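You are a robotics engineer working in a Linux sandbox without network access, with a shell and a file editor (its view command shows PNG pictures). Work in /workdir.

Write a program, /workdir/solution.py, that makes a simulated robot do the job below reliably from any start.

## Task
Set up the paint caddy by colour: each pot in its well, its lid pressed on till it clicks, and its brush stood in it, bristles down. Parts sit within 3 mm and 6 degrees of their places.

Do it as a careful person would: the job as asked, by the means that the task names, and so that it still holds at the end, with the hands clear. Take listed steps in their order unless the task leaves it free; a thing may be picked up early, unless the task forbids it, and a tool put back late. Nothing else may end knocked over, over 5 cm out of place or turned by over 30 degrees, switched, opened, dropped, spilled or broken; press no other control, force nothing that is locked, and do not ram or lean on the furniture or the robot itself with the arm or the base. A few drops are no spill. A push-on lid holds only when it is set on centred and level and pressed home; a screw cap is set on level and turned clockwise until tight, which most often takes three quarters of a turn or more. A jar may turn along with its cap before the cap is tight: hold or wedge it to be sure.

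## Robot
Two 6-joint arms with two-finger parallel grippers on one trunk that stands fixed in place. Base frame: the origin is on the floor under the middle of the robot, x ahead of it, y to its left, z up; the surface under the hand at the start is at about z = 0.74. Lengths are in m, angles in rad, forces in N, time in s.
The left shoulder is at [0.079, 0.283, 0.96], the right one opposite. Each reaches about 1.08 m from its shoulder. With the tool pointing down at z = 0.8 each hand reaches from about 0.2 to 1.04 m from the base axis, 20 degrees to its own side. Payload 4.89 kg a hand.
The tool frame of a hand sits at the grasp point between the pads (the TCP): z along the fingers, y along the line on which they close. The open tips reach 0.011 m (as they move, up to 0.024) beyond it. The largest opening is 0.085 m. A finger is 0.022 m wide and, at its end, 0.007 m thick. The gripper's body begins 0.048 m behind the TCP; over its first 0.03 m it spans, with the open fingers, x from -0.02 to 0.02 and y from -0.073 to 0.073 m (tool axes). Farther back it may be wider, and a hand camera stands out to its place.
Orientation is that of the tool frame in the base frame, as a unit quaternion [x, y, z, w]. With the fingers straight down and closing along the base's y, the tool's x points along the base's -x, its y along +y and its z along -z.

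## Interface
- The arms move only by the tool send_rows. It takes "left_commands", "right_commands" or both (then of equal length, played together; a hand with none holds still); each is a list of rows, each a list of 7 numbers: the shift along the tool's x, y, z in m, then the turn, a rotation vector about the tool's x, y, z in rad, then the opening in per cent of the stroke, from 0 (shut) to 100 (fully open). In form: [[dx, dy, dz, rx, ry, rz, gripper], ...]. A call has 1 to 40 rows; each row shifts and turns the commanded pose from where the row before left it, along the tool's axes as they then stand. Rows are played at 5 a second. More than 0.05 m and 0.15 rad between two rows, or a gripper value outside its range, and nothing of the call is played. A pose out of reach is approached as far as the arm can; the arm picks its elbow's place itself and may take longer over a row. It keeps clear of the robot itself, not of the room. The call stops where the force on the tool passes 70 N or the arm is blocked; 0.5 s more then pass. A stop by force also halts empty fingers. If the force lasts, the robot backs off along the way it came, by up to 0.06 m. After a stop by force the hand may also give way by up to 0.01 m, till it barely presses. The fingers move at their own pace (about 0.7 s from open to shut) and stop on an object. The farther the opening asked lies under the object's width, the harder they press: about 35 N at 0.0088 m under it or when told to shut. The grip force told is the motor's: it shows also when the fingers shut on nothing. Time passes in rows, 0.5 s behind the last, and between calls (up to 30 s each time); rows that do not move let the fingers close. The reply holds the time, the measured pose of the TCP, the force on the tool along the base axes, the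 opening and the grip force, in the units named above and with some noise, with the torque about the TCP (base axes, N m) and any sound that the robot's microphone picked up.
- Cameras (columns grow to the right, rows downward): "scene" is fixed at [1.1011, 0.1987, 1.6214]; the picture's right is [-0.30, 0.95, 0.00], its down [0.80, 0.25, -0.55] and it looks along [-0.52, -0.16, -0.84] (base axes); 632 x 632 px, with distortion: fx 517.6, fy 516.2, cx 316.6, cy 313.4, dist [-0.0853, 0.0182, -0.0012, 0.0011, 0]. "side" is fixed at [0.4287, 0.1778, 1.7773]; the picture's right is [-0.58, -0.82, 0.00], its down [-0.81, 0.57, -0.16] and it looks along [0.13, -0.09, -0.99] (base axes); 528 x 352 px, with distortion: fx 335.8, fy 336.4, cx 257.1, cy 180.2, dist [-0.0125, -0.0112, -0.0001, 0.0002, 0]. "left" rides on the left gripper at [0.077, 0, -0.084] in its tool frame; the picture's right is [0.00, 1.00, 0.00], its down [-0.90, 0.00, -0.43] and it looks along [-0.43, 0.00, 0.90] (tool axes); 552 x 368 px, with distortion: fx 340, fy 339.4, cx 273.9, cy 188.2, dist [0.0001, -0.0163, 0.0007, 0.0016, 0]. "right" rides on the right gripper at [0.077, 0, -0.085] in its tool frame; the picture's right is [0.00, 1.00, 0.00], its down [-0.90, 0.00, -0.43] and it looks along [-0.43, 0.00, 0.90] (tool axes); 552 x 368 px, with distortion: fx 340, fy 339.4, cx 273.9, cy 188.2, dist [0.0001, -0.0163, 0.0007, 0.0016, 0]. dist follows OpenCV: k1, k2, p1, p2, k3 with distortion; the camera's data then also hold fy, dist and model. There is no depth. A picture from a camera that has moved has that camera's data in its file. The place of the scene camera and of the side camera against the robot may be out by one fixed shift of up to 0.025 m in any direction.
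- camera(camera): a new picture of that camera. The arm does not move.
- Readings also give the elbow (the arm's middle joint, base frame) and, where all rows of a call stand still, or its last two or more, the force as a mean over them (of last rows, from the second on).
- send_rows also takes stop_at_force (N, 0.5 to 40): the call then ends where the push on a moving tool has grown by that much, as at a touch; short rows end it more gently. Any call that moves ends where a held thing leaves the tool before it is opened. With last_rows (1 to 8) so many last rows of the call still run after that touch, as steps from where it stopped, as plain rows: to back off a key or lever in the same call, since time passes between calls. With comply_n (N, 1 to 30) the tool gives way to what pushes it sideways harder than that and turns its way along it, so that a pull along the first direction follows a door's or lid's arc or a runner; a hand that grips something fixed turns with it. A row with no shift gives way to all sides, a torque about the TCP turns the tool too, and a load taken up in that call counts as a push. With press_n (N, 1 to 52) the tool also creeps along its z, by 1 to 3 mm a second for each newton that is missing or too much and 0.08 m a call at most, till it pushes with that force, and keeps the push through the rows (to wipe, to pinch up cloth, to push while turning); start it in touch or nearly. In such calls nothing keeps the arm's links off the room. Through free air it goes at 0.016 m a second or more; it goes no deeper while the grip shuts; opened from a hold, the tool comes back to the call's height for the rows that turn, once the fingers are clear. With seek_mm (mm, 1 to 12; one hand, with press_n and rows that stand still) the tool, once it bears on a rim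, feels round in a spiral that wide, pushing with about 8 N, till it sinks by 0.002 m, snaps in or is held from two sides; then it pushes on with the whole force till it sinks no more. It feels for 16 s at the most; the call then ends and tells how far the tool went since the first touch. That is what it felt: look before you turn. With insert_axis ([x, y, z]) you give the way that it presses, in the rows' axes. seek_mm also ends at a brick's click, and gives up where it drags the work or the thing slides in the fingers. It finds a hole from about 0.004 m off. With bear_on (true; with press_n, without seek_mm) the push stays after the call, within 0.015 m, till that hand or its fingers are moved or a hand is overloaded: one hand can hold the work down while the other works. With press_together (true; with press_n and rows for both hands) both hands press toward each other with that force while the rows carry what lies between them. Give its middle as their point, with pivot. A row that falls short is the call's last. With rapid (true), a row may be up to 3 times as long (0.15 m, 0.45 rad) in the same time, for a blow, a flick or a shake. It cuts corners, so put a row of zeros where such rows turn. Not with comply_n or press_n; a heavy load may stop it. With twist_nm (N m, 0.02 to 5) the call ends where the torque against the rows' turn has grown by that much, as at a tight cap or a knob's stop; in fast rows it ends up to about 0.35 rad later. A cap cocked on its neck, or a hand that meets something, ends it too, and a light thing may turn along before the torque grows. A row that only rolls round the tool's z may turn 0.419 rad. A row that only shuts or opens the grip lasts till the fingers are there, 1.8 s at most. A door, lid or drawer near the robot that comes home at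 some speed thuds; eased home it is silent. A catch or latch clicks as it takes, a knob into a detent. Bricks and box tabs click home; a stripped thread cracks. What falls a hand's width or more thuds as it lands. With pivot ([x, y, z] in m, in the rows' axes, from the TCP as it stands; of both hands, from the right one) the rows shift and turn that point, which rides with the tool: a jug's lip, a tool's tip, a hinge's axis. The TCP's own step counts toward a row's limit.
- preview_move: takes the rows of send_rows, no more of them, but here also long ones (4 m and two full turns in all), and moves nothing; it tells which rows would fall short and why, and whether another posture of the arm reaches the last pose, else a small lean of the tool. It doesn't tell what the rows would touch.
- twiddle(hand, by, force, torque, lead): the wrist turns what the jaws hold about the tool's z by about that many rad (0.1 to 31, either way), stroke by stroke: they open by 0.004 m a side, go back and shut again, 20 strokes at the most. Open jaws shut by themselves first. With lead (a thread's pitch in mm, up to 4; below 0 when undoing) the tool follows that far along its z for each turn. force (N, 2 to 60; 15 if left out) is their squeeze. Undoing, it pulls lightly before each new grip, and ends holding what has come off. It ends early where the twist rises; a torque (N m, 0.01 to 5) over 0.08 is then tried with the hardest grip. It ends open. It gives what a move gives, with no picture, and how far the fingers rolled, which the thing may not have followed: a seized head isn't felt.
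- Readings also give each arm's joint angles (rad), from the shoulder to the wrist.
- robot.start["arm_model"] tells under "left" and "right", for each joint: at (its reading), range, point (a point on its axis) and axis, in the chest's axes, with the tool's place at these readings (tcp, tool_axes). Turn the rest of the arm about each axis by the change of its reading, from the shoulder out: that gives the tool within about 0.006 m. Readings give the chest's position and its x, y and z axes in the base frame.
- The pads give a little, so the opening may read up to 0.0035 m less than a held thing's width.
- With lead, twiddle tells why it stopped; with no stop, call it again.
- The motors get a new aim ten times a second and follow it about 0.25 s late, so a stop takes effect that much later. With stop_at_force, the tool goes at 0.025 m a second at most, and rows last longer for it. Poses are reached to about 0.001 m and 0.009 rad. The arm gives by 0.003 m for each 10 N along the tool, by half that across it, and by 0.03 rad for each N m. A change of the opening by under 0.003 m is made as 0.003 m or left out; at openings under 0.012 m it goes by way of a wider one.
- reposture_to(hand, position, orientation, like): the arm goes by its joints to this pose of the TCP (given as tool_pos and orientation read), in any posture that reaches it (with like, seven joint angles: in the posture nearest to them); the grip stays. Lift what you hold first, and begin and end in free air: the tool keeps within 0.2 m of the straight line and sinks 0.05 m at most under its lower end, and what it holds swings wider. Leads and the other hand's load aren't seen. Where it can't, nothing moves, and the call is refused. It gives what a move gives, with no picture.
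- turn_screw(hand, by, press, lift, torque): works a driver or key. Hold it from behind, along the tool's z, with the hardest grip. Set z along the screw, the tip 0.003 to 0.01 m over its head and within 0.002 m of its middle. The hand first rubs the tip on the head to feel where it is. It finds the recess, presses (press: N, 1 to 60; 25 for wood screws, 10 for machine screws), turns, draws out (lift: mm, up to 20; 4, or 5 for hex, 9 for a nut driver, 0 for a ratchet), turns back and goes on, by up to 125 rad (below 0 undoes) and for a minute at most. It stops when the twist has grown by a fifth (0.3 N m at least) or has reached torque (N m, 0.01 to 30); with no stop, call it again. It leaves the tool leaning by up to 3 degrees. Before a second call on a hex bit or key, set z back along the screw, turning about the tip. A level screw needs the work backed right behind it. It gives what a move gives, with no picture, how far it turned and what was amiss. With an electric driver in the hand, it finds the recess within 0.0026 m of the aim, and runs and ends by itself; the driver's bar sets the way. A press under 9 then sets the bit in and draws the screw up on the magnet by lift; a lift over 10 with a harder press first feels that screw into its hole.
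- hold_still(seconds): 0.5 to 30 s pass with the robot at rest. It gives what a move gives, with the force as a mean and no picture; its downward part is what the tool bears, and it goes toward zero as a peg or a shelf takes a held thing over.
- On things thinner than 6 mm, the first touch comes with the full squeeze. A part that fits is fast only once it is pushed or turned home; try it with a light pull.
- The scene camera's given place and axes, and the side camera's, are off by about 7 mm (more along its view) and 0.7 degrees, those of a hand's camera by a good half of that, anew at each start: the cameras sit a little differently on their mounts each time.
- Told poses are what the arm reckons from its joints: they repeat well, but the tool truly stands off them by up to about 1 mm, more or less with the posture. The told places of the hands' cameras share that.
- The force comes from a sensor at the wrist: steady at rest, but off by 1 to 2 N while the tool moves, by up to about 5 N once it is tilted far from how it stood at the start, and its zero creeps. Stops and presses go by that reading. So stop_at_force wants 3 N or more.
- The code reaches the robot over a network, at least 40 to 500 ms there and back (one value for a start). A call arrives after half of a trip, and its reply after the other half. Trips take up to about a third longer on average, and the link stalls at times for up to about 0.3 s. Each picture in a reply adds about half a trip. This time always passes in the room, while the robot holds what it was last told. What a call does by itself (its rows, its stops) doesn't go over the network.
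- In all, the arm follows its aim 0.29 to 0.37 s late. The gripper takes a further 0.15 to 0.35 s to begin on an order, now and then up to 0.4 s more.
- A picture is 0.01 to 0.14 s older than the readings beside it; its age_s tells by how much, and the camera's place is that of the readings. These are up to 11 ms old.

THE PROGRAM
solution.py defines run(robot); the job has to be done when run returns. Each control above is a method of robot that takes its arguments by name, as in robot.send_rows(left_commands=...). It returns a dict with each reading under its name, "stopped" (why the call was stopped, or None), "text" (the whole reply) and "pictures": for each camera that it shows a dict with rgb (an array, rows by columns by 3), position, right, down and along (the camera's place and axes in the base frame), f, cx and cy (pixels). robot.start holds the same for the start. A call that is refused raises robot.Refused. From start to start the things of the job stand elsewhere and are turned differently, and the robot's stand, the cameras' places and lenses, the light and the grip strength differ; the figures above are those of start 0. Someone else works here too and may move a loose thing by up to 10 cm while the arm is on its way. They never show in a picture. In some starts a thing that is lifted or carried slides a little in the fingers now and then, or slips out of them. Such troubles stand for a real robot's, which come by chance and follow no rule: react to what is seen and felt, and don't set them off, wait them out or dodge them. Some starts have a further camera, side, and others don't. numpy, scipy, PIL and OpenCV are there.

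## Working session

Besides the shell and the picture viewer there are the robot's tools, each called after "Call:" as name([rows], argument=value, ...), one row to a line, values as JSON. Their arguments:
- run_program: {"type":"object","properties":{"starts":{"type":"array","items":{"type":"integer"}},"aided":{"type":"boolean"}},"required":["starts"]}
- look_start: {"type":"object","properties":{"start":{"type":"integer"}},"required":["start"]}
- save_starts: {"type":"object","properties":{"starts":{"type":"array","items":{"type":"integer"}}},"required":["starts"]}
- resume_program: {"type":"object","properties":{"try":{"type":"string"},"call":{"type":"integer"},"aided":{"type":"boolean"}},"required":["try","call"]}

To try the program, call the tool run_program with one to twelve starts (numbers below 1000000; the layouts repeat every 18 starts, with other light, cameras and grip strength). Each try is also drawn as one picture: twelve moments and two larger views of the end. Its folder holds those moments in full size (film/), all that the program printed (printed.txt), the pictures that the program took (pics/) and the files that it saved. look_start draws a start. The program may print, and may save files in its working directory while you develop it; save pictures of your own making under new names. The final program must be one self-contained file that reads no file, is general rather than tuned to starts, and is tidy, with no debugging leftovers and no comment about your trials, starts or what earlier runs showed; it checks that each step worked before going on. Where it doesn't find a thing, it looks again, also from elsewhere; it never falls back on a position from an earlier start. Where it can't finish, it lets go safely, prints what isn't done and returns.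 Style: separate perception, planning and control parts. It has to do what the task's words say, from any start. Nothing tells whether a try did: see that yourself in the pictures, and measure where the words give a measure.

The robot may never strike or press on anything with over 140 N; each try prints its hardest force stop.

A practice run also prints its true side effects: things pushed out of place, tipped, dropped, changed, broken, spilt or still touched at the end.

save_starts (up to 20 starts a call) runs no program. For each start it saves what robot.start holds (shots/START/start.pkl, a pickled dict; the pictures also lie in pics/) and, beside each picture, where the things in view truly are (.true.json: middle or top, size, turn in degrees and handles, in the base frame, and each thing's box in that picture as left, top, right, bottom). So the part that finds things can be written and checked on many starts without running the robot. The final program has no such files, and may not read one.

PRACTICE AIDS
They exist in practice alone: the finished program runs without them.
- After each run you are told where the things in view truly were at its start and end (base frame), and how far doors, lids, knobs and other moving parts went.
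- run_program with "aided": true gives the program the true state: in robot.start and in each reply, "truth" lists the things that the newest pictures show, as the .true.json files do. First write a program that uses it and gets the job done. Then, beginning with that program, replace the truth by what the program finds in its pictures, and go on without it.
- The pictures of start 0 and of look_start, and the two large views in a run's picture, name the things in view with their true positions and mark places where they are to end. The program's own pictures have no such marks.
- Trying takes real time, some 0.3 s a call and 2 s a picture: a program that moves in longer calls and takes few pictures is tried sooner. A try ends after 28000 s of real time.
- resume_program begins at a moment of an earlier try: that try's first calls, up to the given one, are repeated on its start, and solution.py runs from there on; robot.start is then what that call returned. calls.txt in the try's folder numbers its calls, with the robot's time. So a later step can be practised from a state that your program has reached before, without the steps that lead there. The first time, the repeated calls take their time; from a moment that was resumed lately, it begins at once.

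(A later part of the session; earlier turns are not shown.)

```bash
cd /workdir; sed -n 480,848p src/b_see.py
```

```text
    handle = view.labels_at(expected.at(np.linspace(0.06, 0.135, 20)[:, None]))
    unmoved = shape is BRUSH and np.mean(handle == COLOURS.index(expected.colour)) > 0.75
    return expected if unmoved else None


# ---- parts that have fallen -----------------------------------------------------------------

def colour_clouds(views, colour, places):
    """Clumps of those places that the views agree on showing in a colour, the clearest first."""
    votes = np.zeros(len(places))
    for view in views:
        labels = view.labels_at(places)
        votes += np.where(labels == COLOURS.index(colour), 1.0, -1.5 * (labels != HIDDEN))
    places, votes = places[votes >= 2], votes[votes >= 2]
    clouds = []
    while len(places) and len(clouds) < 3:
        best = places[votes == votes.max()]
        near = norm(places - best[np.argmin(norm(best - np.median(best, axis=0)))]) < 0.075
        cloud = places[near & (votes >= 0.5 * votes.max())]
        if len(cloud) >= 10:
            clouds.append(cloud)
        places, votes = places[~near], votes[~near]
    return clouds


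def guess_pose(views, shape, colour, cloud, freedom, mouths, count=600):
    """The likeliest pose of a part that fills a cloud of places, its axis kept to some base axes."""
    random = np.random.default_rng(0)
    heart_height = 0.1 if shape is BRUSH else shape.height / 2
    hearts = cloud.mean(axis=0) + random.normal(0, 0.004, (count, 3))
    hearts[:, 2] = random.uniform(cloud[:, 2].min(), cloud[:, 2].mean() + 0.005, count)
    axes = unit(random.normal(size=(count, 3)))
    if shape is BRUSH:
        along = np.linalg.svd(cloud - cloud.mean(axis=0), full_matrices=False)[2][0]
        axes = unit(0.3 * axes + np.sign(axes[:, :1]) * along)
    for slack in shape.radius * np.array([0.4, 0.3, 0.25, 0.2, 0.15, 0.1, 0.1]):
        axes = unit(axes * freedom)
        feet = hearts - heart_height * axes
        score = sum(likeness(view, shape, colour, feet, axes, max(slack, 0.0025), mouths)
                    for view in views)
        best = np.argsort(-score)[:count // 15]
        part = Part(shape, colour, feet[best[0]], axes[best[0]])
        parents = random.choice(best, count)
        hearts = hearts[parents] + random.normal(0, 0.3 * max(slack, 0.004), (count, 3))
        axes = axes[parents] + random.normal(0, 12 * slack, (count, 3))
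    return part


def guess_poses(views, shape, colour, cloud):
    """Poses that a part in a cloud of places may have: standing, lying or leaning, either way round."""
    searches = [((0, 0, 1), False), ((1, 1, 0), False), ((1, 1, 1), False), ((1, 1, 1), True)]
    parts = [guess_pose(views, shape, colour, cloud, *search) for search in searches]
    low, high = shape.profile[0][1], shape.profile[-1][1]
    return parts + [replace(part, foot=part.at(low + high), axis=-part.axis) for part in parts]


def doubt(views, sighting):
    """How much speaks against a sighting: rims that don't show, or a pot's mouth that isn't dark."""
    part = sighting.part
    brightness = [mouth_darkness(view, part) for view in views if part.shape is POT
                  and dot(unit(view.eye - part.at(POT.height)), part.axis) > 0.12]
    return sighting.mouth_missing + np.interp(np.mean(brightness or 0), (0.4, 0.7), (0, 1))


def locate(views, guesses):
    """The sighting that the views bear out best, starting from some guessed poses, or None."""
    sightings = [fit_part(views, guess, ANY_POSE, reaches=(8, 6, 4, 2.5, 2.5)) for guess in guesses]
    best = max(sightings, key=lambda sighting: sighting.score - doubt(views, sighting))
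    return best if best.outline > 0.4 + 0.6 * max(best.mouth_missing - 0.2, 0) else None


# ---- the caddy ------------------------------------------------------------------------------

def ring_maps(view, z, cell=0.003):
    """For each colour, how much each place at height z looks like the middle of its ring."""
    xs, ys = np.arange(0.3, 1.15, cell), np.arange(-0.6, 0.6, cell)
    places = grid(xs, ys, [z]).reshape(len(xs), len(ys), 3)
    labels = view.labels_at(places)
    offsets = np.arange(-15, 16) * cell
    radius = np.hypot(*np.meshgrid(offsets, offsets))

    def share(label, low, high):
        band = ((radius > low) & (radius < high)).astype(np.float32)
        return cv2.filter2D((labels == label).astype(np.float32), -1, band / band.sum())

    wood = share(WOOD, RING_RADIUS + 0.002, RING_RADIUS + 0.008)
    return places, {colour: wood * share(index, RING_RADIUS - 0.007, RING_RADIUS - 0.001)
                    for index, colour in enumerate(COLOURS)}


def find_wells(views, z):
    """The middle of each colour's ring, where one shows clearly."""
    wells, best = {}, dict.fromkeys(COLOURS, 0.5)
    for view in views:
        places, maps = ring_maps(view, z)
        for colour, scores in maps.items():
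            if scores.max() > best[colour]:
                best[colour] = scores.max()
                wells[colour] = places.reshape(-1, 3)[scores.argmax()]
    return wells


def fit_ring(view, centre, colour):
    """The exact middle of a ring that lies near centre, or None."""
    for reach in (8, 4, 2.5):
        points, across, distance, _ = trace(view, ring_edges(centre, view.eye), colour, reach, "ring")
        size = view.pixel_size(points)
        step, left = robust_step(across[:, :2] / size[:, None], distance / size, (0.01, 0.01),
                                 np.zeros(2), 0.4 * reach)
        centre = centre + np.r_[step, 0]
    return centre if np.sum(np.abs(left) < 1.5) > 28 else None


def move_rigidly(wells, seen):
    """All wells moved along with the ones that were seen, or None if those disagree."""
    old, new = (np.array([source[colour] for colour in seen]) for source in (wells, seen))
    a, b = level(old - old.mean(axis=0)), level(new - new.mean(axis=0))
    turn = turn_by(np.arctan2(np.cross(a, b)[:, 2].sum(), dot(a, b).sum() + 1e-9) * UP)
    if norm(a @ turn.T - b).max() > 0.004:
        return None
    shift = level(new.mean(axis=0) - turn @ old.mean(axis=0))
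    return {colour: turn @ well + shift for colour, well in wells.items()}


def calibrate(views, wells):
    """Fit a hand camera's mount and the wells together to the rings, seen from several sides.

    Gives the mount, the wells, and for each view the share of the rings' edges that it confirms.
    """
    spread = np.r_[[0.008] * 3, [0.008] * 3, 0.005, [0.02] * 10, 0.0003]
    values = np.zeros(len(spread))
    for reach in (14, 10, 6, 4, 2.5, 2.5):
        rows, misfits, origins, in_view = [], [], [], np.zeros(len(views))
        for number, view in enumerate(views):
            view.remount(values[:6])
            for index, colour in enumerate(COLOURS):
                own = slice(7 + 2 * index, 9 + 2 * index)
                centre = wells[colour] + np.r_[values[own], values[6]]
                edges = ring_edges(centre, view.eye, RING_RADIUS + values[-1])
                points, across, distance, count = trace(view, edges, colour, reach, "ring")
                row = np.zeros((len(points), len(spread)))
                row[:, :3] = -across @ view.axes
                row[:, 3:6] = -np.cross(points - view.eye, across) @ view.axes
                row[:, 6], row[:, own] = across[:, 2], across[:, :2]
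                row[:, -1] = dot(across, points - centre) / RING_RADIUS
                size = view.pixel_size(points)
                rows.append(row / size[:, None])
                misfits.append(distance / size)
                origins += [number] * len(points)
                in_view[number] += count
        step, left = robust_step(np.vstack(rows), np.concatenate(misfits), spread, values,
                                 0.4 * reach)
        values += step
    confirmed = np.bincount(np.array(origins, int)[np.abs(left) < 1], minlength=len(views))
    fitted = {colour: wells[colour] + np.r_[values[7 + 2 * index:9 + 2 * index], values[6]]
              for index, colour in enumerate(COLOURS)}
    return values[:6], fitted, confirmed / np.maximum(in_view, 60)


# ---- the instruction card -------------------------------------------------------------------

def triangulate_marks(first, second):
    """Places of the distinct marks that two pictures share."""
    sift = cv2.SIFT_create(contrastThreshold=0.02)
    features = [sift.detectAndCompute((view.rgb.mean(axis=2) * 170).clip(0, 255).astype(np.uint8),
                                      (view.labels != HIDDEN).astype(np.uint8))
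                for view in (first, second)]
    (marks_a, codes_a), (marks_b, codes_b) = features
    if min(len(marks_a), len(marks_b)) < 2:
        return np.zeros((0, 3))
    pairs = [best for best, other in cv2.BFMatcher().knnMatch(codes_a, codes_b, k=2)
             if best.distance < 0.8 * other.distance]
    if not pairs:
        return np.zeros((0, 3))
    a = first.rays([marks_a[pair.queryIdx].pt for pair in pairs])
    b = second.rays([marks_b[pair.trainIdx].pt for pair in pairs])
    base, normal = second.eye - first.eye, np.cross(a, b)
    range_a = dot(np.cross(base, b), normal) / (dot(normal, normal) + 1e-12)
    meet = (np.abs(dot(base, unit(normal))) < 0.003) & (range_a > 0.12) & (range_a < 1.0)
    return (first.eye + a * range_a[:, None])[meet]


def find_card(marks):
    """A box whose face is the largest steep one that looks toward the robot, or None."""
    marks = marks[(marks[:, 2] > TABLE_Z + 0.02) & (np.abs(marks[:, 1]) < 0.65) & (marks[:, 0] < 1.4)]
    if len(marks) < 12:
        return None
    a, b, c = marks[np.random.default_rng(0).integers(len(marks), size=(3, 2000))]
    normals = unit(np.cross(b - a, c - a))
    normals *= -np.sign(normals[:, :1])
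    on_face = np.abs(marks @ normals.T - dot(a, normals)) < 0.007
    steep = (normals[:, 0] < -0.6) & (normals[:, 2] > -0.1)
    face = marks[on_face[:, np.argmax(on_face.sum(axis=0) * steep)]]
    if len(face) < 12:
        return None
    normal = np.linalg.svd(face - face.mean(axis=0), full_matrices=False)[2][2]
    normal *= -np.sign(normal[0])
    across = unit(np.cross(UP, normal))
    axes = np.column_stack([across, np.cross(normal, across), normal])
    low, high = np.percentile(face @ axes, (1, 99), axis=0)
    front = face.mean(axis=0) @ normal + 0.003
    low, high = np.r_[low[:2] - (0.025, 0.1), front - 0.2], np.r_[high[:2] + (0.025, 0.1), front]
    return Solid(axes @ (low + high) / 2, axes, tuple((high - low) / 2))


# ---- what stands where ----------------------------------------------------------------------

def rest_height(shape):
    return TABLE_Z + RACK_FLOOR * (shape is BRUSH)


class Scene:
    """What is known of the things on the table.

    A part is loose (upright on the table or in the rack), astray (in any other pose), placed,
    or none of these: then it is held, or its whereabouts are unknown.
    """

    def __init__(self):
        self.loose, self.astray, self.placed = {}, {}, set()
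        self.wells, self.clicked = {}, set()
        self.rack = self.card = None
        self.front = 0.6    # the table reaches at least this near to the robot

    @property
    def caddy(self):
        return block_round(np.array(list(self.wells.values())), CADDY_HALF_SIZE, CADDY_HEIGHT)

    def goal(self, shape, colour):
        return Part(shape, colour, level(self.wells[colour]) + (TABLE_Z + shape.seat) * UP)

    def top_shape(self, colour):
        """The uppermost part that is in place in a well, or None."""
        return next((shape for shape in STACK[::-1] if (shape, colour) in self.placed), None)

    def fixtures(self):
        caddy = self.caddy if len(self.wells) == len(COLOURS) else None
        return [solid for solid in (caddy, self.rack, self.card) if solid]

    def parts(self, without=None):
        parts = [*self.loose.values(), *self.astray.values(), *(self.goal(*k) for k in self.placed)]
        return [part for part in parts if part.key != without]

    def solids(self, without=None):
        return [part.solid for part in self.parts(without)] + self.fixtures()

    def knows(self, key):
        return any(part.key == key for part in self.parts())

    def forget(self, key):
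        self.loose.pop(key, None)
        self.astray.pop(key, None)
        self.placed.discard(key)

    def note(self, part):
        """File a part by the pose in which it was seen. A lid counts as placed only by its click."""
        standing = Part(*part.key, level(part.middle) + rest_height(part.shape) * UP)
        self.forget(part.key)
        fast = part.shape is not LID or part.colour in self.clicked
        if fast and part.matches(self.goal(*part.key), 0.004, 0.1):
            self.placed.add(part.key)
        elif part.matches(standing, 0.003, 0.1):
            self.loose[part.key] = standing
        else:
            self.astray[part.key] = part

    def note_click(self, lid):
        self.clicked.add(lid.colour)
        self.note(lid)

    def isolate(self, views, key):
        """The views with the card, the rings and all other known parts hidden."""
        known = self.parts(key) + [Part(RING, colour, well) for colour, well in self.wells.items()]
        return [view.ignoring(known, self.card, key[1]) for view in views]

    def unexplained(self, views, key, places):
        """Clumps of the places that show in a part's colour though nothing known is there."""
        for solid in self.fixtures():
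            places = places[solid.distance(places) > 0]
        return colour_clouds(self.isolate(views, key), key[1], places)

    def find_roughly(self, views, key):
        """Places where a part may be, in whatever pose."""
        places = grid(np.arange(0.3, 1.15, 0.006), np.arange(-0.7, 0.7, 0.006),
                      TABLE_Z + np.arange(0.005, 0.12, 0.006))
        return [cloud.mean(axis=0) for cloud in self.unexplained(views, key, places)]

    def find_exactly(self, views, key, near):
        """The pose of a part that several close views show near a place, or None."""
        goal = self.goal(*key)
        if norm(level(goal.foot - near)) < 0.06 and self.shows_placed(views, goal):
            return goal
        span = np.arange(-0.1, 0.1, 0.003)
        places = grid(near[0] + span, near[1] + span, TABLE_Z + np.arange(0.002, 0.15, 0.003))
        isolated = self.isolate(views, key)
        for cloud in self.unexplained(views, key, places):
            if norm(level(cloud.mean(axis=0) - near)) < 0.06:
                sighting = locate(isolated, guess_poses(isolated, *key, cloud))
                if sighting:
                    return sighting.part
        return None

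    def find_loose(self, views, shape, colour, near=None):
        """A part that stands on the table or in the rack, where most views agree on it, or None."""
        z = rest_height(shape)
        taken = [solid for solid in self.fixtures() if shape is not BRUSH or solid is not self.rack]
        found = [sighting for view in views for sighting in find_upright(view, shape, colour, z, near)
                 if all(solid.distance(sighting.part.at(0.01)) > 0 for solid in taken)]
        if not found:
            return None
        feet = np.array([sighting.part.foot for sighting in found])
        weights = np.array([sighting.score ** 4 for sighting in found])
        support = (norm(feet[:, None] - feet) < 0.02) * weights
        group = support[np.argmax(support.sum(axis=1))]
        return Part(shape, colour, group @ feet / group.sum())

    def note_loose(self, views, keys, anywhere=False):
        """Update these loose parts; gives the keys of the ones that were seen."""
        seen = set()
        for key in keys:
            near = None if anywhere or key not in self.loose else self.loose[key].foot
            part = self.find_loose(views, *key, near)
            if part:
                self.loose[key] = part
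                seen.add(key)
        racked = [self.loose[key].foot for key in seen if key[0] is BRUSH]
        if len(racked) == len(COLOURS):
            self.rack = block_round(np.array(racked), RACK_HALF_SIZE, RACK_HEIGHT)
        return seen

    def note_layout(self, views):
        """Find the caddy, the loose parts, the rack and the card in a survey."""
        self.wells.update(find_wells(views, TABLE_Z + CADDY_HEIGHT))
        self.note_loose(views, [key for key in ALL_KEYS if key[0] is BRUSH])
        if self.card is None:
            marks = np.vstack([triangulate_marks(*pair) for pair in zip(views, views[1:])])
            for solid in self.solids():
                marks = marks[solid.distance(marks) > 0.015]
            self.card = find_card(marks)
        self.note_loose(views, ALL_KEYS, anywhere=True)
        self.front = min([part.foot[0] for part in self.parts()], default=self.front)

    def shows_placed(self, views, goal):
        """Whether the views show a part standing at its goal."""
        if goal.shape is BRUSH:
            return shows_handle(self.isolate(views, goal.key), goal)
        spread, shift = (STANDING, 0.005) if len(views) == 1 else (ANY_POSE, 0.007)
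        sighting = fit_part(views, goal, spread, reaches=(8, 8, 6, 4, 2.5, 2.5))
        return sighting.part.matches(goal, shift, 0.1) and sighting.mouth > 0.55

    def note_caddy(self, view):
        """Follow the caddy by its empty rings, pots and lids; gives the middles that were seen."""
        rings = find_wells([view], TABLE_Z + CADDY_HEIGHT)
        seen = {}
        for colour, well in self.wells.items():
            shape = self.top_shape(colour)
            if shape is None and colour in rings:
                seen[colour] = fit_ring(view, rings[colour], colour)
            elif shape in (POT, LID):
                found = find_upright(view, shape, colour, TABLE_Z + shape.seat, well, stacked=True)
                seen[colour] = found[0].part.foot if found else None
        seen = {colour: middle for colour, middle in seen.items() if middle is not None}
        subsets = [seen] + [{c: seen[c] for c in seen if c != odd} for odd in seen if len(seen) > 2]
        for subset in filter(None, subsets):
            moved = move_rigidly(self.wells, subset)
            if moved:
                self.wells = moved
                return subset
        return {}
```

```bash
cd /workdir; cat src/d_control.py
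```

```text
# =============================================================================================
# Control
# =============================================================================================

STEPS = ((POT, ("red", "yellow", "blue")), (POT, ("green", "orange")), (LID, COLOURS),
         (BRUSH, COLOURS))
ENTRY_DEPTH = {POT: 0.02, LID: 0.008, BRUSH: 0.066}
PRESS_OPENING, PRESS_FORCE = 0.036, 36
NUDGES = 0.0018 * np.array([(0, 0), (0, 0), (1, 0), (-1, 0), (0, 1), (0, -1)])
ATTEMPTS = 9
MOST_ROWS = 40
CAME_FREE = "left the tool"


class Lost(Trouble):
    """A part is not where it was thought to be."""

    def __init__(self, part, how):
        super().__init__(f"the {part} {how}")
        self.part = part


class Stuck(Trouble):
    """A part is not to be had as things stand."""


class Hand:
    """Moves one arm, works its gripper, takes its pictures and listens for clicks."""

    def __init__(self, robot, side):
        self.robot, self.side, self.arm = robot, side, Arm(side)
        self.mount = np.zeros(6)
        self.held = self.taken_from = None
        self.clicked = False
        self._read(robot.start)
        self.opening = min(self.width, FULL_OPENING)
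        self.view = View(robot.start["pictures"][side], self.pose, self.width, self.mount)

    def _read(self, reply):
        pose = Pose(np.array(reply[f"{self.side}_tool_pos"], float),
                    Rotation.from_quat(reply[f"{self.side}_orientation"]).as_matrix())
        if self.held:
            self.held = self.held.carried(self.pose, pose)
        self.pose = pose
        self.width = reply[f"{self.side}_width"]

    def _listen(self, reply):
        heard = [line for line in reply["text"].splitlines() if line.startswith("heard")]
        self.clicked |= any("snap" in line or "click" in line for line in heard)

    def _send(self, steps, **options):
        """Play steps; gives why the call was stopped, or an empty text."""
        rows = [[*map(float, step), 100 * self.opening / FULL_OPENING] for step in steps]
        reply = self.robot.send_rows(**{f"{self.side}_commands": rows}, **options)
        self._read(reply)
        self._listen(reply)
        stopped = reply["stopped"] or ""
        if self.held and (CAME_FREE in stopped or self.width < 0.55 * span(self.held, self.pose.axes)):
            part, self.held = self.held, None
            raise Lost(part, "has slipped out of the fingers")
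        return stopped

    def advance(self, goal, step, **options):
        """Go straight toward goal; gives whether something stopped the move."""
        for _ in range(8):
            path = self.arm.sweep(self.pose, goal, step)
            inverse = np.swapaxes(path.axes[:-1], 1, 2)
            steps = np.c_[(inverse @ np.diff(path.position, axis=0)[..., None])[..., 0],
                          vector_of(inverse @ path.axes[1:])]
            stopped = self._send(steps[:MOST_ROWS], **options)
            if CAME_FREE not in stopped and (stopped or len(steps) <= MOST_ROWS):
                break
        return bool(stopped)

    def move(self, goal, **options):
        """Go straight to goal through free air."""
        for _ in range(2):
            if self.advance(goal, 0.03 if self.held else 0.045, **options):
                raise Trouble(f"the {self.side} hand has met something on its way")
            if self.is_at(goal, 0.004, 0.03):
                return
        raise NoWay(f"the {self.side} hand does not reach where it is sent")

    def is_at(self, pose, shift, turn):
        return (norm(pose.position - self.pose.position) < shift
                and norm(vector_of(pose.axes @ self.pose.axes.T)) < turn)

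    def rise(self, height):
        """Go straight up, as far as the arm reaches."""
        poses = self.pose.shifted(np.outer(np.linspace(0, height, 12), UP))
        self.move(poses[max(np.isfinite(self.arm.strain(poses)).sum(), 2) - 1])

    def back_off(self, height=0.05):
        """Rise, but no farther than till the hand is well over all things on the table."""
        height = min(height, TABLE_Z + 0.26 - self.pose.position[2])
        if height > 0.005:
            self.rise(height)

    def travel(self, goal, solids):
        for corner in plan_route(self.arm, self.pose, goal, self.width, self.held, solids):
            if not self.is_at(corner, 0.002, 0.015):
                self.move(corner)

    def withdraw(self, solids):
        """Go to rest; where no way can be planned, go straight there from high up."""
        try:
            self.travel(self.arm.rest, solids)
        except NoWay:
            self.back_off(0.2)
            self.move(self.arm.rest)

    def set_opening(self, opening):
        if opening != self.opening:
            self.opening = opening
            self._send(np.zeros((1, 6)))

    def release(self):
        part, self.held = self.held, None
        self.set_opening(opening_for(part, self.pose.axes))

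    def look(self):
        reply = self.robot.camera(camera=self.side)
        self._listen(reply)
        self.view = View(reply["pictures"][self.side], self.pose, self.width, self.mount,
                         self.view.white)
        return self.view

    def look_at_held(self):
        """Take a picture and measure how the part sits in the fingers."""
        view = self.look()
        held = find_held(view, self.held)
        if held is None:
            raise Trouble(f"the {self.held} can't be made out in the fingers")
        self.held = held
        view.hide(held)
        return view


class Job:
    """Sets up the caddy, one part after the other."""

    def __init__(self, robot):
        self.hands = [Hand(robot, side) for side in ("left", "right")]
        self.mishaps = (Trouble, robot.Refused)
        self.scene = Scene()
        self.active = None
        self.last_seen = {}
        self.surveys = 0

    # ---- looking round ----

    def begin(self):
        """Lift both hands to their rests, then find everything."""
        for hand in self.hands:
            hand.set_opening(FULL_OPENING)
            hand.move(hand.pose.shifted(max(1.12 - hand.pose.position[2], 0.005) * UP))
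        for hand in self.hands:
            hand.move(hand.arm.rest)
        for _ in range(3):
            self.scene.note_layout(self.survey())
            if len(self.scene.wells) == len(COLOURS) and len(self.scene.loose) == len(ALL_KEYS):
                break
        if len(self.scene.wells) < len(COLOURS):
            raise Trouble("the caddy was not found")

    def use(self, hand):
        """Make room for a hand by sending the other one to its rest."""
        if self.active not in (None, hand):
            self.active.withdraw(self.scene.solids())
        self.active = hand

    def look_from(self, hand, poses, solids):
        """Pictures from those of the poses to which there is a way."""
        self.use(hand)
        views = []
        for pose in poses:
            with suppress(NoWay):
                hand.travel(pose, solids)
                hand.set_opening(FULL_OPENING)
                views.append(hand.look())
        if len(views) < 3:
            raise NoWay("there is no way to look from enough sides")
        return views

    def survey(self):
        """Pictures of the whole table from high up, each time from other places."""
        self.surveys += 1
        return [view for hand in sorted(self.hands, key=lambda hand: hand is not self.active)
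                for view in self.look_from(hand, survey_poses(hand.arm, self.surveys - 1),
                                           self.scene.solids())]

    def look_round(self, place, count=4):
        """Pictures of a place from several sides."""
        hand = min(self.hands, key=lambda hand: norm(place - hand.arm.base)
                   + 0.08 * (hand is not self.active))
        solids = self.scene.solids()
        unseen = Solid(place, np.eye(3), (0.06, 0.04), cylinder=True)
        return self.look_from(hand, plan_look_round(hand.arm, place, solids + [unseen], count), solids)

    def calibrate(self, hand):
        """Find how the hand's camera really sits on its mount, from the caddy's rings."""
        scene = self.scene
        for _ in range(3):
            poses = plan_look_round(hand.arm, scene.caddy.centre + 0.013 * UP, scene.solids(), 6)
            views = self.look_from(hand, poses, scene.solids())
            scene.note_caddy(views[-1])
            mount, wells, confirmed = calibrate(views, scene.wells)
            if confirmed.min() > 0.7:
                hand.mount, scene.wells = mount, wells
                return
        print(f"The {hand.side} camera could not be calibrated.")

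    def search(self, key):
        """Find a part in whatever pose: round where it was last, and then all over the table."""
        scene = self.scene
        scene.forget(key)
        places = [self.last_seen.pop(key)] if key in self.last_seen else []
        surveyed = False
        for _ in range(6):
            if not places and not surveyed:
                views, surveyed = self.survey(), True
                scene.note_loose(views, list(scene.loose), anywhere=True)
                places = scene.find_roughly(views, key) + [scene.goal(*key).middle]
            if not places:
                break
            place = places.pop(0)
            place = level(place) + min(place[2], TABLE_Z + 0.04) * UP
            views = self.look_round(place)
            scene.note_loose(views, list(scene.loose))
            part = scene.find_exactly(views, key, place)
            if part:
                scene.note(part)
                return
            places = [other for other in scene.find_roughly(views, key)[:1]
                      if norm(level(other - place)) > 0.04] + places
        raise Stuck(f"the {key[1]} {key[0].name} was not found")

    # ---- taking a part ----

    def choose_hand(self, part, plan):
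        """The hand for which a planner finds the cheaper way, and that way."""
        options = [(hand, *plan(hand.arm, part, self.scene)) for hand in self.hands]
        hand, cost, *way = min(options, key=lambda o: o[1] + 0.3 * (o[0] is not self.active))
        if np.isinf(cost):
            self.last_seen[part.key] = part.middle
            raise Stuck(f"the {part} can't be gripped where it was seen")
        self.use(hand)
        return hand, *way

    def hover(self, key):
        """Bring a hand over a loose part till a picture confirms the plan; gives hand and grip."""
        scene, shape = self.scene, key[0]
        for _ in range(4):
            before = dict(scene.loose)
            hand, grip = self.choose_hand(before[key], plan_grip)
            opening = opening_for(before[key], grip.axes)
            points = points_round(before[key].at(shape.height), shape.radius + 0.012, shape.height / 2)
            viewpoint = plan_viewpoint(hand.arm, hand.view, grip, (0.09, 0.11, 0.14), points,
                                       opening, None, scene.solids())
            hand.travel(viewpoint, scene.solids())
            hand.set_opening(opening)
            if key not in scene.note_loose([hand.look()], list(scene.loose)):
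                raise Lost(before[key], "is not where it was")
            if all(norm(scene.loose[k].foot - before[k].foot) < 0.012 for k in before):
                return hand, grip_pose(scene.loose[key], grip.axes)
        raise Trouble(f"the {scene.loose[key]} does not stay put")

    def grasp(self, hand, part, grip):
        """Come down round a part, see that it is still there, close on it and lift it."""
        shape, width = part.shape, span(part, grip.axes)
        over = part_corners(part)[:, 2].max() + 0.03 - (grip.position[2] - tip_depth(hand.width))
        hand.travel(grip.shifted(over * UP), self.scene.solids())
        hand.set_opening(width + FINGER_PLAY)
        for height in (0.006, 0.0):
            if hand.advance(grip.shifted(height * UP), 0.045, stop_at_force=5):
                raise Lost(part, "or something else is in the fingers' way")
        seen = find_resting(hand.look(), part)
        if seen is None:
            raise Lost(part, "is no longer between the fingers")
        hand.set_opening(0.0)
        if not -0.004 < width - hand.width < 0.004 + 2 * (shape.radius - shape.profile[0][0]):
            hand.set_opening(width + FINGER_PLAY)
            raise Lost(part, "is not in the closed fingers")
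        hand.held = hand.taken_from = centred(seen, hand.pose)
        self.scene.forget(part.key)
        hand.rise(0.06 if shape is BRUSH else 0.03)

    def take(self, key):
        hand, grip = self.hover(key)
        self.grasp(hand, self.scene.loose[key], grip)

    def retrieve(self, key):
        """Take up a stray part, and set it down more handily if it can't go to its place at once."""
        part = self.scene.astray[key]
        hand, grip, put, resting = self.choose_hand(part, plan_retrieval)
        self.grasp(hand, part, grip)
        if resting:
            self.set_down(hand, put, resting)

    def set_down(self, hand, put, resting):
        """Lower the held part till it rests on something, let go and draw back."""
        depth = 0.06 if resting.shape is BRUSH else 0.025
        hand.travel(put.shifted(depth * UP), self.scene.solids())
        hand.held = find_held(hand.look(), hand.held) or hand.held
        put = delivery_pose(hand.pose, hand.held, resting)
        if not hand.advance(put.shifted(0.008 * UP), 0.004, stop_at_force=4):
            hand.advance(put.shifted(-0.004 * UP), 0.001, stop_at_force=4)
        self.last_seen[resting.key] = hand.held.middle
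        hand.release()
        hand.rise(0.07)

    def put_back(self, hand):
        pose = plan_delivery(hand.arm, hand.pose, hand.held, hand.taken_from, self.scene.solids())
        self.set_down(hand, pose, hand.taken_from)

    # ---- putting it in its place ----

    def aim(self, hand):
        """Measure the held part and its place in one picture; gives the goal of the part."""
        scene, (shape, colour) = self.scene, hand.held.key
        for _ in range(4):
            goal, solids = scene.goal(shape, colour), scene.solids()
            entry = replace(goal, foot=goal.at(ENTRY_DEPTH[shape]))
            pose = plan_delivery(hand.arm, hand.pose, hand.held, goal, solids)
            pose = pose.shifted(entry.foot - goal.foot)
            points = points_round(entry.foot, RING_RADIUS + 0.004 * (shape is POT))
            viewpoint = plan_viewpoint(hand.arm, hand.view, pose, (0.03, 0.045, 0.06, 0.09), points,
                                       hand.width, entry, solids)
            hand.travel(viewpoint, solids)
            seen = scene.note_caddy(hand.look_at_held())
            if colour not in seen:
                self.find_caddy(hand)
            elif norm(level(seen[colour] - goal.foot)) < 0.012 and hand.held.tilt < 0.1:
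                return replace(goal, foot=level(seen[colour]) + goal.foot[2] * UP)
        raise Trouble(f"the place of the {hand.held} can't be made out")

    def find_caddy(self, hand):
        """Look for the caddy from higher up."""
        scene = self.scene
        for pose in survey_poses(hand.arm, 1)[::-1]:
            hand.travel(pose, scene.solids())
            if len(scene.note_caddy(hand.look_at_held())) > 1:
                return

    def line_up(self, hand, goal):
        """Come down in steps till the part hangs just over its place; gives the final pose."""
        depth = ENTRY_DEPTH[goal.shape]
        seated = delivery_pose(hand.pose, hand.held, goal)
        hand.travel(seated.shifted((depth + 0.03) * UP), self.scene.solids())
        hand.move(seated.shifted((depth + 0.014) * UP), stop_at_force=5)
        for _ in range(3):
            for height in (0.009, 0.004):
                hand.move(seated.shifted((depth + height) * UP), stop_at_force=5)
            if norm(level(hand.held.foot - goal.foot)) < (0.001 if goal.shape is BRUSH else 0.0006):
                break
        return seated

    def insert(self, hand, goal):
        """Lower a pot or a brush till it stands; where it catches, try a little to each side."""
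        for nudge in NUDGES @ unit(level(hand.pose.axes.T[:2])):
            seated = self.line_up(hand, replace(goal, foot=goal.foot + nudge))
            caught = goal.shape is BRUSH and hand.advance(seated.shifted(0.01 * UP), 0.0025,
                                                          stop_at_force=6)
            if not caught and not hand.advance(seated.shifted(-0.011 * UP), 0.0012, stop_at_force=6):
                raise Trouble(f"the {goal} meets no floor in its place")
            if hand.held.foot[2] - goal.foot[2] < 0.008:
                hand.release()
                return
            hand.rise(0.02)
        raise Trouble(f"the {goal} does not go into its place")

    def set_lid(self, hand, goal):
        """Set a lid on its pot, and let go of it if it sits level."""
        seated = self.line_up(hand, goal)
        hand.advance(seated.shifted(-0.005 * UP), 0.001, stop_at_force=10)
        if not hand.clicked:
            hand.look_at_held()
            if hand.held.tilt > 0.07 or hand.held.middle[2] - goal.middle[2] > 0.004:
                raise Trouble(f"the {goal} sits cocked on its pot")
        hand.release()

    def press_lid(self, hand, goal):
        """Press a lid home with both finger tips."""
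        touch = press_pose(goal, hand.pose.axes, PRESS_OPENING)
        for _ in range(2):
            hand.rise(touch.position[2] + 0.015 - hand.pose.position[2])
            hand.set_opening(PRESS_OPENING)
            hand.move(touch.shifted(0.008 * UP), stop_at_force=5)
            hand.advance(touch.shifted(-0.022 * UP), 0.001, stop_at_force=PRESS_FORCE)
            if hand.clicked:
                return
        raise Lost(goal, "did not click")

    def click_on(self, hand, goal):
        hand.clicked = False
        try:
            self.set_lid(hand, goal)
            self.press_lid(hand, goal)
        finally:
            if hand.clicked:
                self.scene.note_click(goal)

    def confirm(self, hand, goal):
        """Draw back and check in a picture that the part stands in its place."""
        scene, shape = self.scene, goal.shape
        start = hand.pose
        scene.placed.add(goal.key)
        hand.rise(0.04)
        points = points_round(goal.at(shape.height), shape.radius + 0.012, shape.height / 2)
        for aside in (0.08, -0.08) if shape is BRUSH else (0.0, 0.04):
            viewpoint = plan_viewpoint(hand.arm, hand.view, start.shifted(aside * start.axes[:, 1]),
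                                       (0.05, 0.07, 0.1), points, hand.width, None, scene.solids())
            hand.travel(viewpoint, scene.solids())
            if scene.shows_placed([hand.look()], goal):
                return
        if not scene.shows_placed(self.look_round(goal.at(0.04)), goal):
            raise Lost(goal, "does not stand in its place")

    # ---- the whole job ----

    def bring(self, key):
        """Take a part toward its place, from whatever state it is in."""
        scene = self.scene
        if key in self.last_seen or not (self.active.held or scene.knows(key)):
            self.search(key)
        if key in scene.astray:
            self.retrieve(key)
        elif key in scene.loose:
            self.take(key)
        hand = self.active
        if hand.held:
            goal = self.aim(hand)
            (self.click_on if goal.shape is LID else self.insert)(hand, goal)
            self.confirm(hand, goal)

    def attempt(self, step, *arguments):
        """Run a step; gives the mishap that ended it, or None."""
        try:
            step(*arguments)
            return None
        except self.mishaps as mishap:
            print(f"Setback: {mishap}.")
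            if isinstance(mishap, Lost):
                self.scene.forget(mishap.part.key)
                self.last_seen[mishap.part.key] = mishap.part.middle
            return mishap

    def install(self, key):
        """Keep at a part till it is in place, or till it seems better to leave it for later."""
        mishaps = []
        for _ in range(ATTEMPTS):
            if key in self.scene.placed or sum(isinstance(m, Stuck) for m in mishaps) == 2:
                break
            mishaps.append(self.attempt(self.bring, key))
            if mishaps[-1]:
                self.attempt(self.active.back_off)
                if self.active.held and len(mishaps) % 2 == 0:
                    self.attempt(self.put_back, self.active)
        self.let_go()

    def let_go(self):
        hand = self.active
        if hand and hand.held and self.attempt(self.put_back, hand) and hand.held:
            hand.advance(hand.pose.shifted((TABLE_Z - hand.held.lowest) * UP), 0.004, stop_at_force=4)
            hand.release()
            hand.rise(0.07)

    def inspect(self):
        """Look at the finished caddy from several sides, and strike off what is not in place."""
        scene = self.scene
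        views = self.look_round(scene.caddy.centre + 0.05 * UP, 5)
        for colour in COLOURS:
            shape = scene.top_shape(colour)
            if shape and not scene.shows_placed(views, scene.goal(shape, colour)):
                raise Lost(scene.goal(shape, colour), "is no longer in its place")

    def do(self):
        self.begin()
        for hand in self.hands[::-1]:
            self.attempt(self.calibrate, hand)
        for _ in range(3):
            for shape, colours in STEPS:
                for colour in sorted(colours, key=lambda colour: -self.scene.wells[colour][0]):
                    if self.scene.top_shape(colour) is (None, *STACK)[STACK.index(shape)]:
                        self.install((shape, colour))
            if not self.attempt(self.inspect) and len(self.scene.placed) == len(ALL_KEYS):
                return

    def finish(self):
        self.attempt(self.let_go)
        self.attempt(self.use, None)
        missing = [f"{colour} {shape.name}" for shape, colour in ALL_KEYS
                   if (shape, colour) not in self.scene.placed]
        print("Not done: " + ", ".join(missing) + "." if missing else "The caddy is set up.")


def run(robot):
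    job = Job(robot)
    job.attempt(job.do)
    job.finish()
```

```bash
cd /workdir; cat src/c_plan.py
```

```text
# =============================================================================================
# Planning
# =============================================================================================

ARM_BASE = np.array([0.06, 0.42, 0.96])
ARM_OFFSET, WRIST_LINK, HAND_LENGTH = 0.134, 0.1, 0.242
LONGEST_STRETCH, ROLL_LIMIT = 0.806, 2.92
PAD_HALF_WIDTH, PAD_LENGTH, PAD_INSET, FINGER_THICKNESS = 0.011, 0.035, 0.010, 0.007
FULL_OPENING, FINGER_PLAY = 0.085, 0.017
LEANS = {POT: (0, -0.12, -0.24, -0.36, -0.48), LID: (0, -0.12, -0.24, -0.36, -0.48),
         BRUSH: (0, -0.15, -0.3, -0.45, -0.6, -0.7, -0.8)}
STEEPEST_LEAN = 0.92
STRAY_GRIP_HEIGHTS = {POT: (0.032,), LID: (0.011,), BRUSH: (0.121, 0.105, 0.09, 0.07, 0.045)}

TABLE = Solid(np.array([0.8, 0.0, TABLE_Z - 0.5]), np.eye(3), (1.0, 1.0, 0.5))
SIDE_LIMIT = Solid(np.array([0.6, 1.2, 1.0]), np.eye(3), (1.0, 0.5, 1.0))


class NoWay(Trouble):
    """The arm can't get there without touching something."""


def tool_axes(yaw, lean):
    """Fingers down, tipped toward the direction yaw by -lean about their closing line."""
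    return (turn_by(np.multiply.outer(yaw, UP)) @ np.diag([-1.0, 1.0, -1.0])
            @ turn_by(np.multiply.outer(lean, [0.0, 1.0, 0.0])))


def hand_spheres(width):
    """Centres (tool frame) and radii of spheres that fill the gripper and its camera."""
    tip, half = tip_depth(width), width / 2
    finger = [(x, half + 0.0055, tip - back, 0.006)
              for x in (-0.005, 0.005) for back in (0.005, 0.016, 0.027, 0.038)]
    finger += [(0, half + 0.017, tip - 0.05, 0.015), (0, half + 0.012, -0.065, 0.02),
               (0, 0.05, -0.088, 0.02), (0, 0.015, -0.07, 0.022), (0.08, 0.012, -0.099, 0.024)]
    body = [(-0.04, 0, -0.103, 0.024), (0, 0, -0.115, 0.042), (0, 0, -0.16, 0.042),
            (0.045, 0, -0.115, 0.025), (0, 0, -0.2, 0.045)]
    spheres = np.vstack([finger, np.multiply(finger, (1, -1, 1, 1)), body])
    return spheres[:, :3], spheres[:, 3]


def part_spheres(part):
    shape = part.shape
    if shape is BRUSH:
        heights = np.linspace(0.006, shape.height - 0.006, 9)
        return part.at(heights[:, None]), np.full(9, shape.radius + 0.001)
    return part.middle[None], np.array([np.hypot(shape.radius, 0.4 * shape.height)])


def crowding(clearance):
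    return np.where(clearance > 0.001, 10 * np.exp(-np.maximum(clearance, 0) / 0.006), np.inf)


class Arm:
    """Where an arm can reach, and what it would touch there."""

    def __init__(self, side):
        self.sign = 1 if side == "left" else -1
        self.base = ARM_BASE * (1, self.sign, 1)
        self.rest = Pose(np.array([0.38, 0.42 * self.sign, 1.12]), tool_axes(0.0, 0.0))
        self.other_arm = Solid(np.array([0.2, -0.45 * self.sign, 1.3]), np.eye(3), (0.26, 0.15, 0.2))

    def heading(self, wrist):
        span = level(wrist - self.base)
        return (np.arctan2(span[..., 1], span[..., 0])
                + self.sign * np.arcsin(np.minimum(ARM_OFFSET / norm(span), 1)))

    def posture(self, poses):
        """The arm's heading, its wrist's roll, and the three wrist joints from the hand back."""
        across, along = poses.axes[..., 0], poses.axes[..., 2]
        wrist = poses.position - HAND_LENGTH * along
        heading = self.heading(wrist)
        lateral = np.stack([-np.sin(heading), np.cos(heading), 0 * heading], axis=-1)
        back = unit(np.cross(lateral, along))
        roll = np.arctan2(dot(np.cross(across, back), along), dot(across, back))
        bend = wrist + WRIST_LINK * back
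        return heading, roll, np.stack([wrist, bend, bend + self.sign * ARM_OFFSET * lateral], -2)

    def strain(self, poses):
        """How near these poses are to the arm's limits; infinite beyond them."""
        _, roll, joints = self.posture(poses)
        stretch = norm(joints[..., 2, :] - self.base)
        cost = (np.maximum(stretch - 0.76, 0) / 0.04) ** 2 + 0.15 * np.abs(roll)
        folded = norm(level(joints[..., 2, :] - self.base)) < 0.17
        within = (stretch < LONGEST_STRETCH) & ~folded & (np.abs(roll) < ROLL_LIMIT)
        return np.where(within, cost, np.inf)

    def clearance(self, poses, spheres, solids):
        """The least gap between the solids and the wrist or some spheres fixed to the tool."""
        centres = np.concatenate([poses.to_base(spheres[0]), self.posture(poses)[2]], axis=-2)
        radii = np.r_[spheres[1], 0.062, 0.062, 0.062]
        return np.min([(solid.distance(centres) - radii).min(axis=-1)
                       for solid in solids + [self.other_arm, SIDE_LIMIT]], axis=0)

    def sweep(self, start, end, step):
        """Poses along the straight way from start to end that keeps the wrist within its range."""
        turn = end.axes @ start.axes.T
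        *_, z, w = Rotation.from_matrix(turn).as_quat()
        wanted = sum(self.posture(end)[:2]) - sum(self.posture(start)[:2])
        twist = wanted + wrapped(2 * np.arctan2(z, w) - wanted)
        swing = vector_of(turn_by(-twist * UP) @ turn)
        shift = end.position - start.position
        count = int(max(norm(shift) / step, (abs(twist) + norm(swing)) / 0.14)) + 1
        shares = np.linspace(0, 1, count + 1)[:, None]
        return Pose(start.position + shares * shift,
                    turn_by(shares * twist * UP) @ turn_by(shares * swing) @ start.axes)


def loaded_spheres(pose, width, held):
    """The hand's spheres and those of the part that it holds at this pose."""
    centres, radii = hand_spheres(width)
    if held is None:
        return centres, radii
    more_centres, more_radii = part_spheres(held)
    return np.vstack([centres, pose.to_tool(more_centres)]), np.r_[radii, more_radii]


def plan_route(arm, start, end, width, held, solids):
    """Corners of a way that goes straight up or down, across, and straight down or up.

    What is held goes no higher than it has to, so that it would not fall far.
    """
    spheres = loaded_spheres(start, width, held)
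    ends = np.array([start.position[2], end.position[2]])
    sideways = unit(np.cross(UP, end.position - start.position))
    inward = unit(level(arm.base - (start.position + end.position) / 2))
    detours = [*np.outer((0, -0.05, 0.05, -0.1, 0.1, -0.2, 0.2), sideways), 0.15 * inward]
    heights = np.union1d(np.arange(ends.min(), ends.max() + 0.28, 0.015), ends)
    wanted = ends.min() if held else ends.max()
    options = sorted(product(heights, detours), key=lambda o: abs(o[0] - wanted) + 0.7 * norm(o[1]))
    best, best_gap = None, 0.002
    for z, detour in options:
        first, last = (pose.shifted((z - pose.position[2]) * UP) for pose in (start, end))
        corners = [first, last]
        if detour.any():
            straight = arm.sweep(first, last, 0.01)
            corners.insert(1, straight[len(straight.position) // 2].shifted(detour))
        checked = [start] * int(z < ends[0]) + corners + [end] * int(z < ends[1])
        legs = [arm.sweep(a, b, 0.01) for a, b in zip(checked, checked[1:])]
        if all(np.isfinite(arm.strain(leg[1:])).all() for leg in legs):
            gap = min(arm.clearance(leg, spheres, solids + [TABLE]).min() for leg in legs)
            if gap > best_gap:
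                best, best_gap = corners + [end], gap + 0.002
            if gap > 0.016:
                break
    if best is None:
        raise NoWay("there is no free way for the arm")
    return best


def opening_for(part, axes):
    return span(part, axes) + FINGER_PLAY


def grip_pose(part, axes, height=None):
    """The pose in which a tool with these axes takes a part at a height along it.

    The tips stay clear of what the part rests on, and of what its foot may be stood on.
    """
    tip, half = tip_depth(span(part, axes)), opening_for(part, axes) / 2 + FINGER_THICKNESS
    depth = tip + 0.004 if endwise(part, axes) else tip - PAD_INSET
    pose = Pose(part.at(height or part.shape.grip_height) - depth * axes[:, 2], axes)
    floors = [(part.foot, part.axis)] * int(slant(pose, part) < 1.2) + [(part.lowest * UP, UP)]
    for origin, normal in floors:
        corners = pose.to_base(grid((-PAD_HALF_WIDTH, PAD_HALF_WIDTH), (-half, half), [tip]))
        pose = pose.shifted(max(0.0028 - dot(corners - origin, normal).min(), 0) * normal)
    return pose


def bite(pose, part):
    """The length of a part's side that lies between the pads."""
    x, _, z = pose.to_tool(part.at(np.arange(0, part.shape.height, 0.001)[:, None])).T
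    inset = tip_depth(2 * part.shape.radius) - z
    return 0.001 * np.sum((np.abs(x) < PAD_HALF_WIDTH) & (inset > 0.0005) & (inset < PAD_LENGTH))


def slant(pose, part):
    """How far the tool is from coming straight onto the part's top."""
    return angle_between(-pose.axes[:, 2], part.axis)


def spins(pose, about):
    return pose.turned(turn_by(np.outer(np.arange(48) * np.pi / 24, UP)), about)


def awkwardness(arm, poses, width, solids):
    """How hard it is for the open hand to come down to each of these poses and to leave it."""
    spheres = hand_spheres(width)
    gap = np.min([arm.clearance(poses.shifted(rise * UP), spheres, solids)
                  for rise in (0, 0.012, 0.025, 0.05, 0.08)], axis=0)
    strain = np.maximum(arm.strain(poses), arm.strain(poses.shifted(0.11 * UP)))
    cost = crowding(gap) + strain + 0.5 * np.isinf(arm.strain(poses.shifted(0.17 * UP)))
    return np.where(arm.clearance(poses, spheres, [TABLE]) > 0.002, cost, np.inf)


def best_spin(arm, pose, part, solids):
    """The cost and the pose of the least awkward turn of a grip about the vertical through a part."""
    poses = spins(pose, part.middle)
    cost = awkwardness(arm, poses, opening_for(part, pose.axes), solids)
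    return cost.min(), poses[cost.argmin()]


def plan_grip(arm, part, scene):
    """The cost and the pose of the best grip on a part that also brings it to its goal."""
    goal, solids, options = scene.goal(*part.key), scene.solids(part.key), []
    for lean in LEANS[part.shape]:
        axes = tool_axes(0.0, lean)
        (take, pose), (put, _) = (best_spin(arm, grip_pose(p, axes), p, solids) for p in (part, goal))
        options.append((take + put + 3 * abs(lean) - 0.8 * arm.sign * part.foot[1], pose))
    return min(options, key=lambda option: option[0])


def delivery_pose(pose, held, goal):
    """The nearest pose that brings what the tool holds at pose to the goal."""
    return pose.turned(turn_onto(held.axis, goal.axis), held.foot).shifted(goal.foot - held.foot)


def plan_delivery(arm, pose, held, goal, solids):
    cost, best = best_spin(arm, delivery_pose(pose, held, goal), goal, solids)
    if np.isinf(cost):
        raise Trouble(f"the {held} can't be brought to its place as it is held")
    return best


def stray_grips(arm, part, solids):
    """Costs and poses of the grips on a part in any pose, the best first."""
    shape, heading = part.shape, np.arctan2(part.axis[1], part.axis[0])
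    yaws, leans, banks = grid((heading, heading + np.pi), np.linspace(-0.9, 0.9, 17),
                              np.arange(32) * np.pi / 16).T
    sidewise = turn_by(np.outer(banks, part.axis)) @ tool_axes(yaws, leans)
    sidewise = sidewise[(np.abs(sidewise[:, 2, 1]) < 0.4) & (sidewise[:, 2, 2] < -np.cos(STEEPEST_LEAN))]
    families = [[pose for pose in (grip_pose(part, axes, height) for axes in sidewise)
                 if bite(pose, part) > 0.0075] for height in STRAY_GRIP_HEIGHTS[shape]]
    if shape is not BRUSH and abs(part.axis[2]) < 0.4:
        yaws, leans = grid((heading - np.pi / 2, heading + np.pi / 2), np.linspace(-0.6, 0.6, 7)).T
        ends = turn_onto(unit(level(part.axis)), part.axis) @ tool_axes(yaws, leans)
        families.append([grip_pose(part, axes, shape.height / 2) for axes in ends])
    options = []
    for rank, family in enumerate(families):
        if family:
            poses = Pose(np.array([p.position for p in family]), np.array([p.axes for p in family]))
            width = opening_for(part, family[0].axes)
            own = [arm.clearance(poses.shifted(rise * UP), hand_spheres(width), [part.solid])
                   for rise in (0, 0.012, 0.025)]
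            cost = (awkwardness(arm, poses, width, solids) + rank + 8 * np.abs(poses.axes[:, 2, 1])
                    + angle_between(poses.axes[:, :, 2], -UP))
            options += zip(np.where(np.min(own, axis=0) > 0.002, cost, np.inf), family)
    return sorted((option for option in options if np.isfinite(option[0])), key=lambda o: o[0])


def free_spots(arm, solids, front):
    """Costs and places of some spots on the arm's side of the table that have room round them."""
    spots = grid(np.arange(front + 0.06, 0.84, 0.02), arm.sign * np.arange(-0.16, 0.45, 0.02), [TABLE_Z])
    room = np.min([solid.distance(spots + 0.02 * UP) for solid in solids], axis=0)
    handy = np.array([0.62, 0.3 * arm.sign, TABLE_Z])
    cost = 30 * np.maximum(0.14 - room, 0) + 4 * norm(spots - handy)
    cost[room < 0.05] = np.inf
    chosen = []
    while len(chosen) < 3 and np.isfinite(cost.min()):
        chosen.append((cost.min(), spots[cost.argmin()]))
        cost[norm(spots - chosen[-1][1]) < 0.1] = np.inf
    return chosen


def plan_laying(arm, grip, part, spot, solids):
    """Lay a part on its side at a spot, turned so that it can then be taken from its top end.

    Gives the cost, the tool's pose and the part as it will lie.
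    """
    shape, options = part.shape, []
    closing = unit(level(grip.axes[:, 1]))
    for axis in np.outer((1, -1), closing if endwise(part, grip.axes) else np.cross(closing, UP)):
        lying = replace(part, foot=spot + shape.radius * UP - shape.height / 2 * axis, axis=axis)
        put = delivery_pose(grip, part, lying)
        if angle_between(put.axes[:, 2], -UP) > STEEPEST_LEAN or dot(axis, part.axis) < -0.5:
            continue
        heading = np.arctan2(axis[1], axis[0])
        retakes = [grip_pose(lying, tool_axes(heading + turn, lean), STRAY_GRIP_HEIGHTS[shape][0])
                   for turn, lean in ((0, np.pi / 4), (np.pi, -np.pi / 4))]
        putting, *retaking = (awkwardness(arm, spins(pose, spot), opening_for(lying, pose.axes), solids)
                              for pose in [put] + retakes)
        cost = putting + np.min(retaking, axis=0)
        put = spins(put, spot)[cost.argmin()]
        options.append((cost.min(), put, part.carried(grip, put)))
    return min(options, key=lambda option: option[0], default=(np.inf, None, None))


def plan_retrieval(arm, part, scene):
    """Plan to take up a stray part: to its goal at once, else to stand it, else to lay it anew.

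    Gives the cost, the grip, and the tool's pose and the part's where it is set down on the way.
    """
    goal, solids = scene.goal(*part.key), scene.solids(part.key)
    grips, spots = stray_grips(arm, part, solids), free_spots(arm, solids, scene.front)
    options = [(np.inf, None, None, None)]
    for take, grip in [o for o in grips if slant(o[1], part) < STEEPEST_LEAN][:40]:
        angle = slant(grip, part)
        if dot(grip.position - part.foot, part.axis) > 0.1 if part.shape is BRUSH else angle < 0.3:
            cost, _ = best_spin(arm, delivery_pose(grip, part, goal), goal, solids)
            options.append((take + cost + 3 * angle, grip, None, None))
        elif part.shape is not BRUSH:
            for stay, spot in spots:
                standing = Part(*part.key, spot)
                cost, put = best_spin(arm, delivery_pose(grip, part, standing), standing, solids)
                options.append((take + cost + stay + 5, grip, put, standing))
    if min(option[0] for option in options) > 20:
        crosswise = [o for o in grips if abs(slant(o[1], part) - np.pi / 2) < STEEPEST_LEAN][:12]
        for (take, grip), (stay, spot) in product(crosswise, spots):
            cost, put, lying = plan_laying(arm, grip, part, spot, solids)
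            options.append((take + cost + stay + 20, grip, put, lying))
    return min(options, key=lambda option: option[0])


def plan_viewpoint(arm, view, pose, rises, points, width, held, solids):
    """A pose a little over pose, and not that of the last view, from which the points are seen.

    held is what the fingers hold, as it would be at pose.
    """
    ahead = unit(level(-pose.axes[:, 0]))
    offsets = grid(np.arange(-0.135, 0.061, 0.015), (0, -0.025, 0.025, -0.05, 0.05), rises)
    poses = pose.shifted(offsets @ [ahead, np.cross(UP, ahead), UP])
    in_sight = view.share_in_sight(poses, points, width, held and held.carried(pose, view.tool))
    gap = arm.clearance(poses, loaded_spheres(pose, width, held), solids + [TABLE])
    cost = (12 * (1 - np.minimum(in_sight, 0.85 if held else 1.0)) + crowding(gap - 0.004)
            + norm(offsets * (10, 14, 20 if held else 5))
            + 0.3 * arm.strain(poses) + 2 * (norm(poses.position - view.tool.position) < 0.02))
    if np.isinf(cost.min()):
        raise Trouble("there is no room to look from")
    return poses[cost.argmin()]


def points_round(centre, radius, depth=0.0):
    """A level circle round centre, its middle, and a point under it."""
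    return np.vstack([centre + radius * circle(12), centre, centre - depth * UP])


def plan_look_round(arm, centre, solids, count):
    """Poses that look at centre from as different sides and distances as the arm can reach."""
    heading = arm.heading(centre)
    roll, lean, tip, distance = grid(np.arange(-1.8, 1.81, 0.3), (-0.25, 0, 0.35), (0, 0.25, 0.5),
                                     (0.11, 0.15, 0.28)).T
    outward = np.array([np.sin(heading), -np.cos(heading), 0])
    axes = turn_by(np.outer(tip, outward)) @ tool_axes(heading + roll, lean)
    poses = Pose(centre - distance[:, None] * axes[:, :, 2], axes)
    steep = unit(poses.to_base(np.array([[0.077, 0, -0.085]]))[:, 0] - centre)[:, 2] > 0.72
    free = arm.clearance(poses, hand_spheres(FULL_OPENING), solids) > 0.035
    usable = np.flatnonzero(steep & free & np.isfinite(arm.strain(poses.shifted(0.04 * UP))))
    if len(usable) < count:
        raise Trouble("a place can't be looked at from enough sides")
    features = np.c_[axes[:, :, 0], 2.5 * axes[:, :, 2], 10 * distance][usable]
    chosen = [np.argmin(roll[usable] + distance[usable])]
    while len(chosen) < count:
        chosen.append(np.argmax(norm(features[:, None] - features[chosen]).min(axis=1)))
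    return [poses[index] for index in sorted(usable[chosen], key=lambda index: roll[index])]


def survey_poses(arm, round_number):
    """Poses high over the arm's half of the table; each round looks from other places."""
    shift = (0.03, 0.04, 0.02) * np.sin(round_number * np.array([2.1, 1.3, 0.7]))
    stations = ((0.58, 0.33, 0.3), (0.68, 0.33, 0.0), (0.72, 0.29, -0.35), (0.72, 0.12, -0.35),
                (0.64, 0.12, 0.12))
    return [Pose(np.array([x, arm.sign * y, 1.15]) + shift, tool_axes(0.0, lean))
            for x, y, lean in stations]


def press_pose(lid, axes, width):
    """The pose near these axes in which both finger tips, or their lower edges, touch a lid's top."""
    edge = -PAD_HALF_WIDTH * np.sign(axes[2, 0])
    if angle_between(axes[:, 2], -UP) < 0.09:
        axes, edge = turn_onto(axes[:, 2], -UP) @ axes, 0.0
    return Pose(lid.at(LID.height) - axes @ [edge, 0, tip_depth(width)], axes)
```

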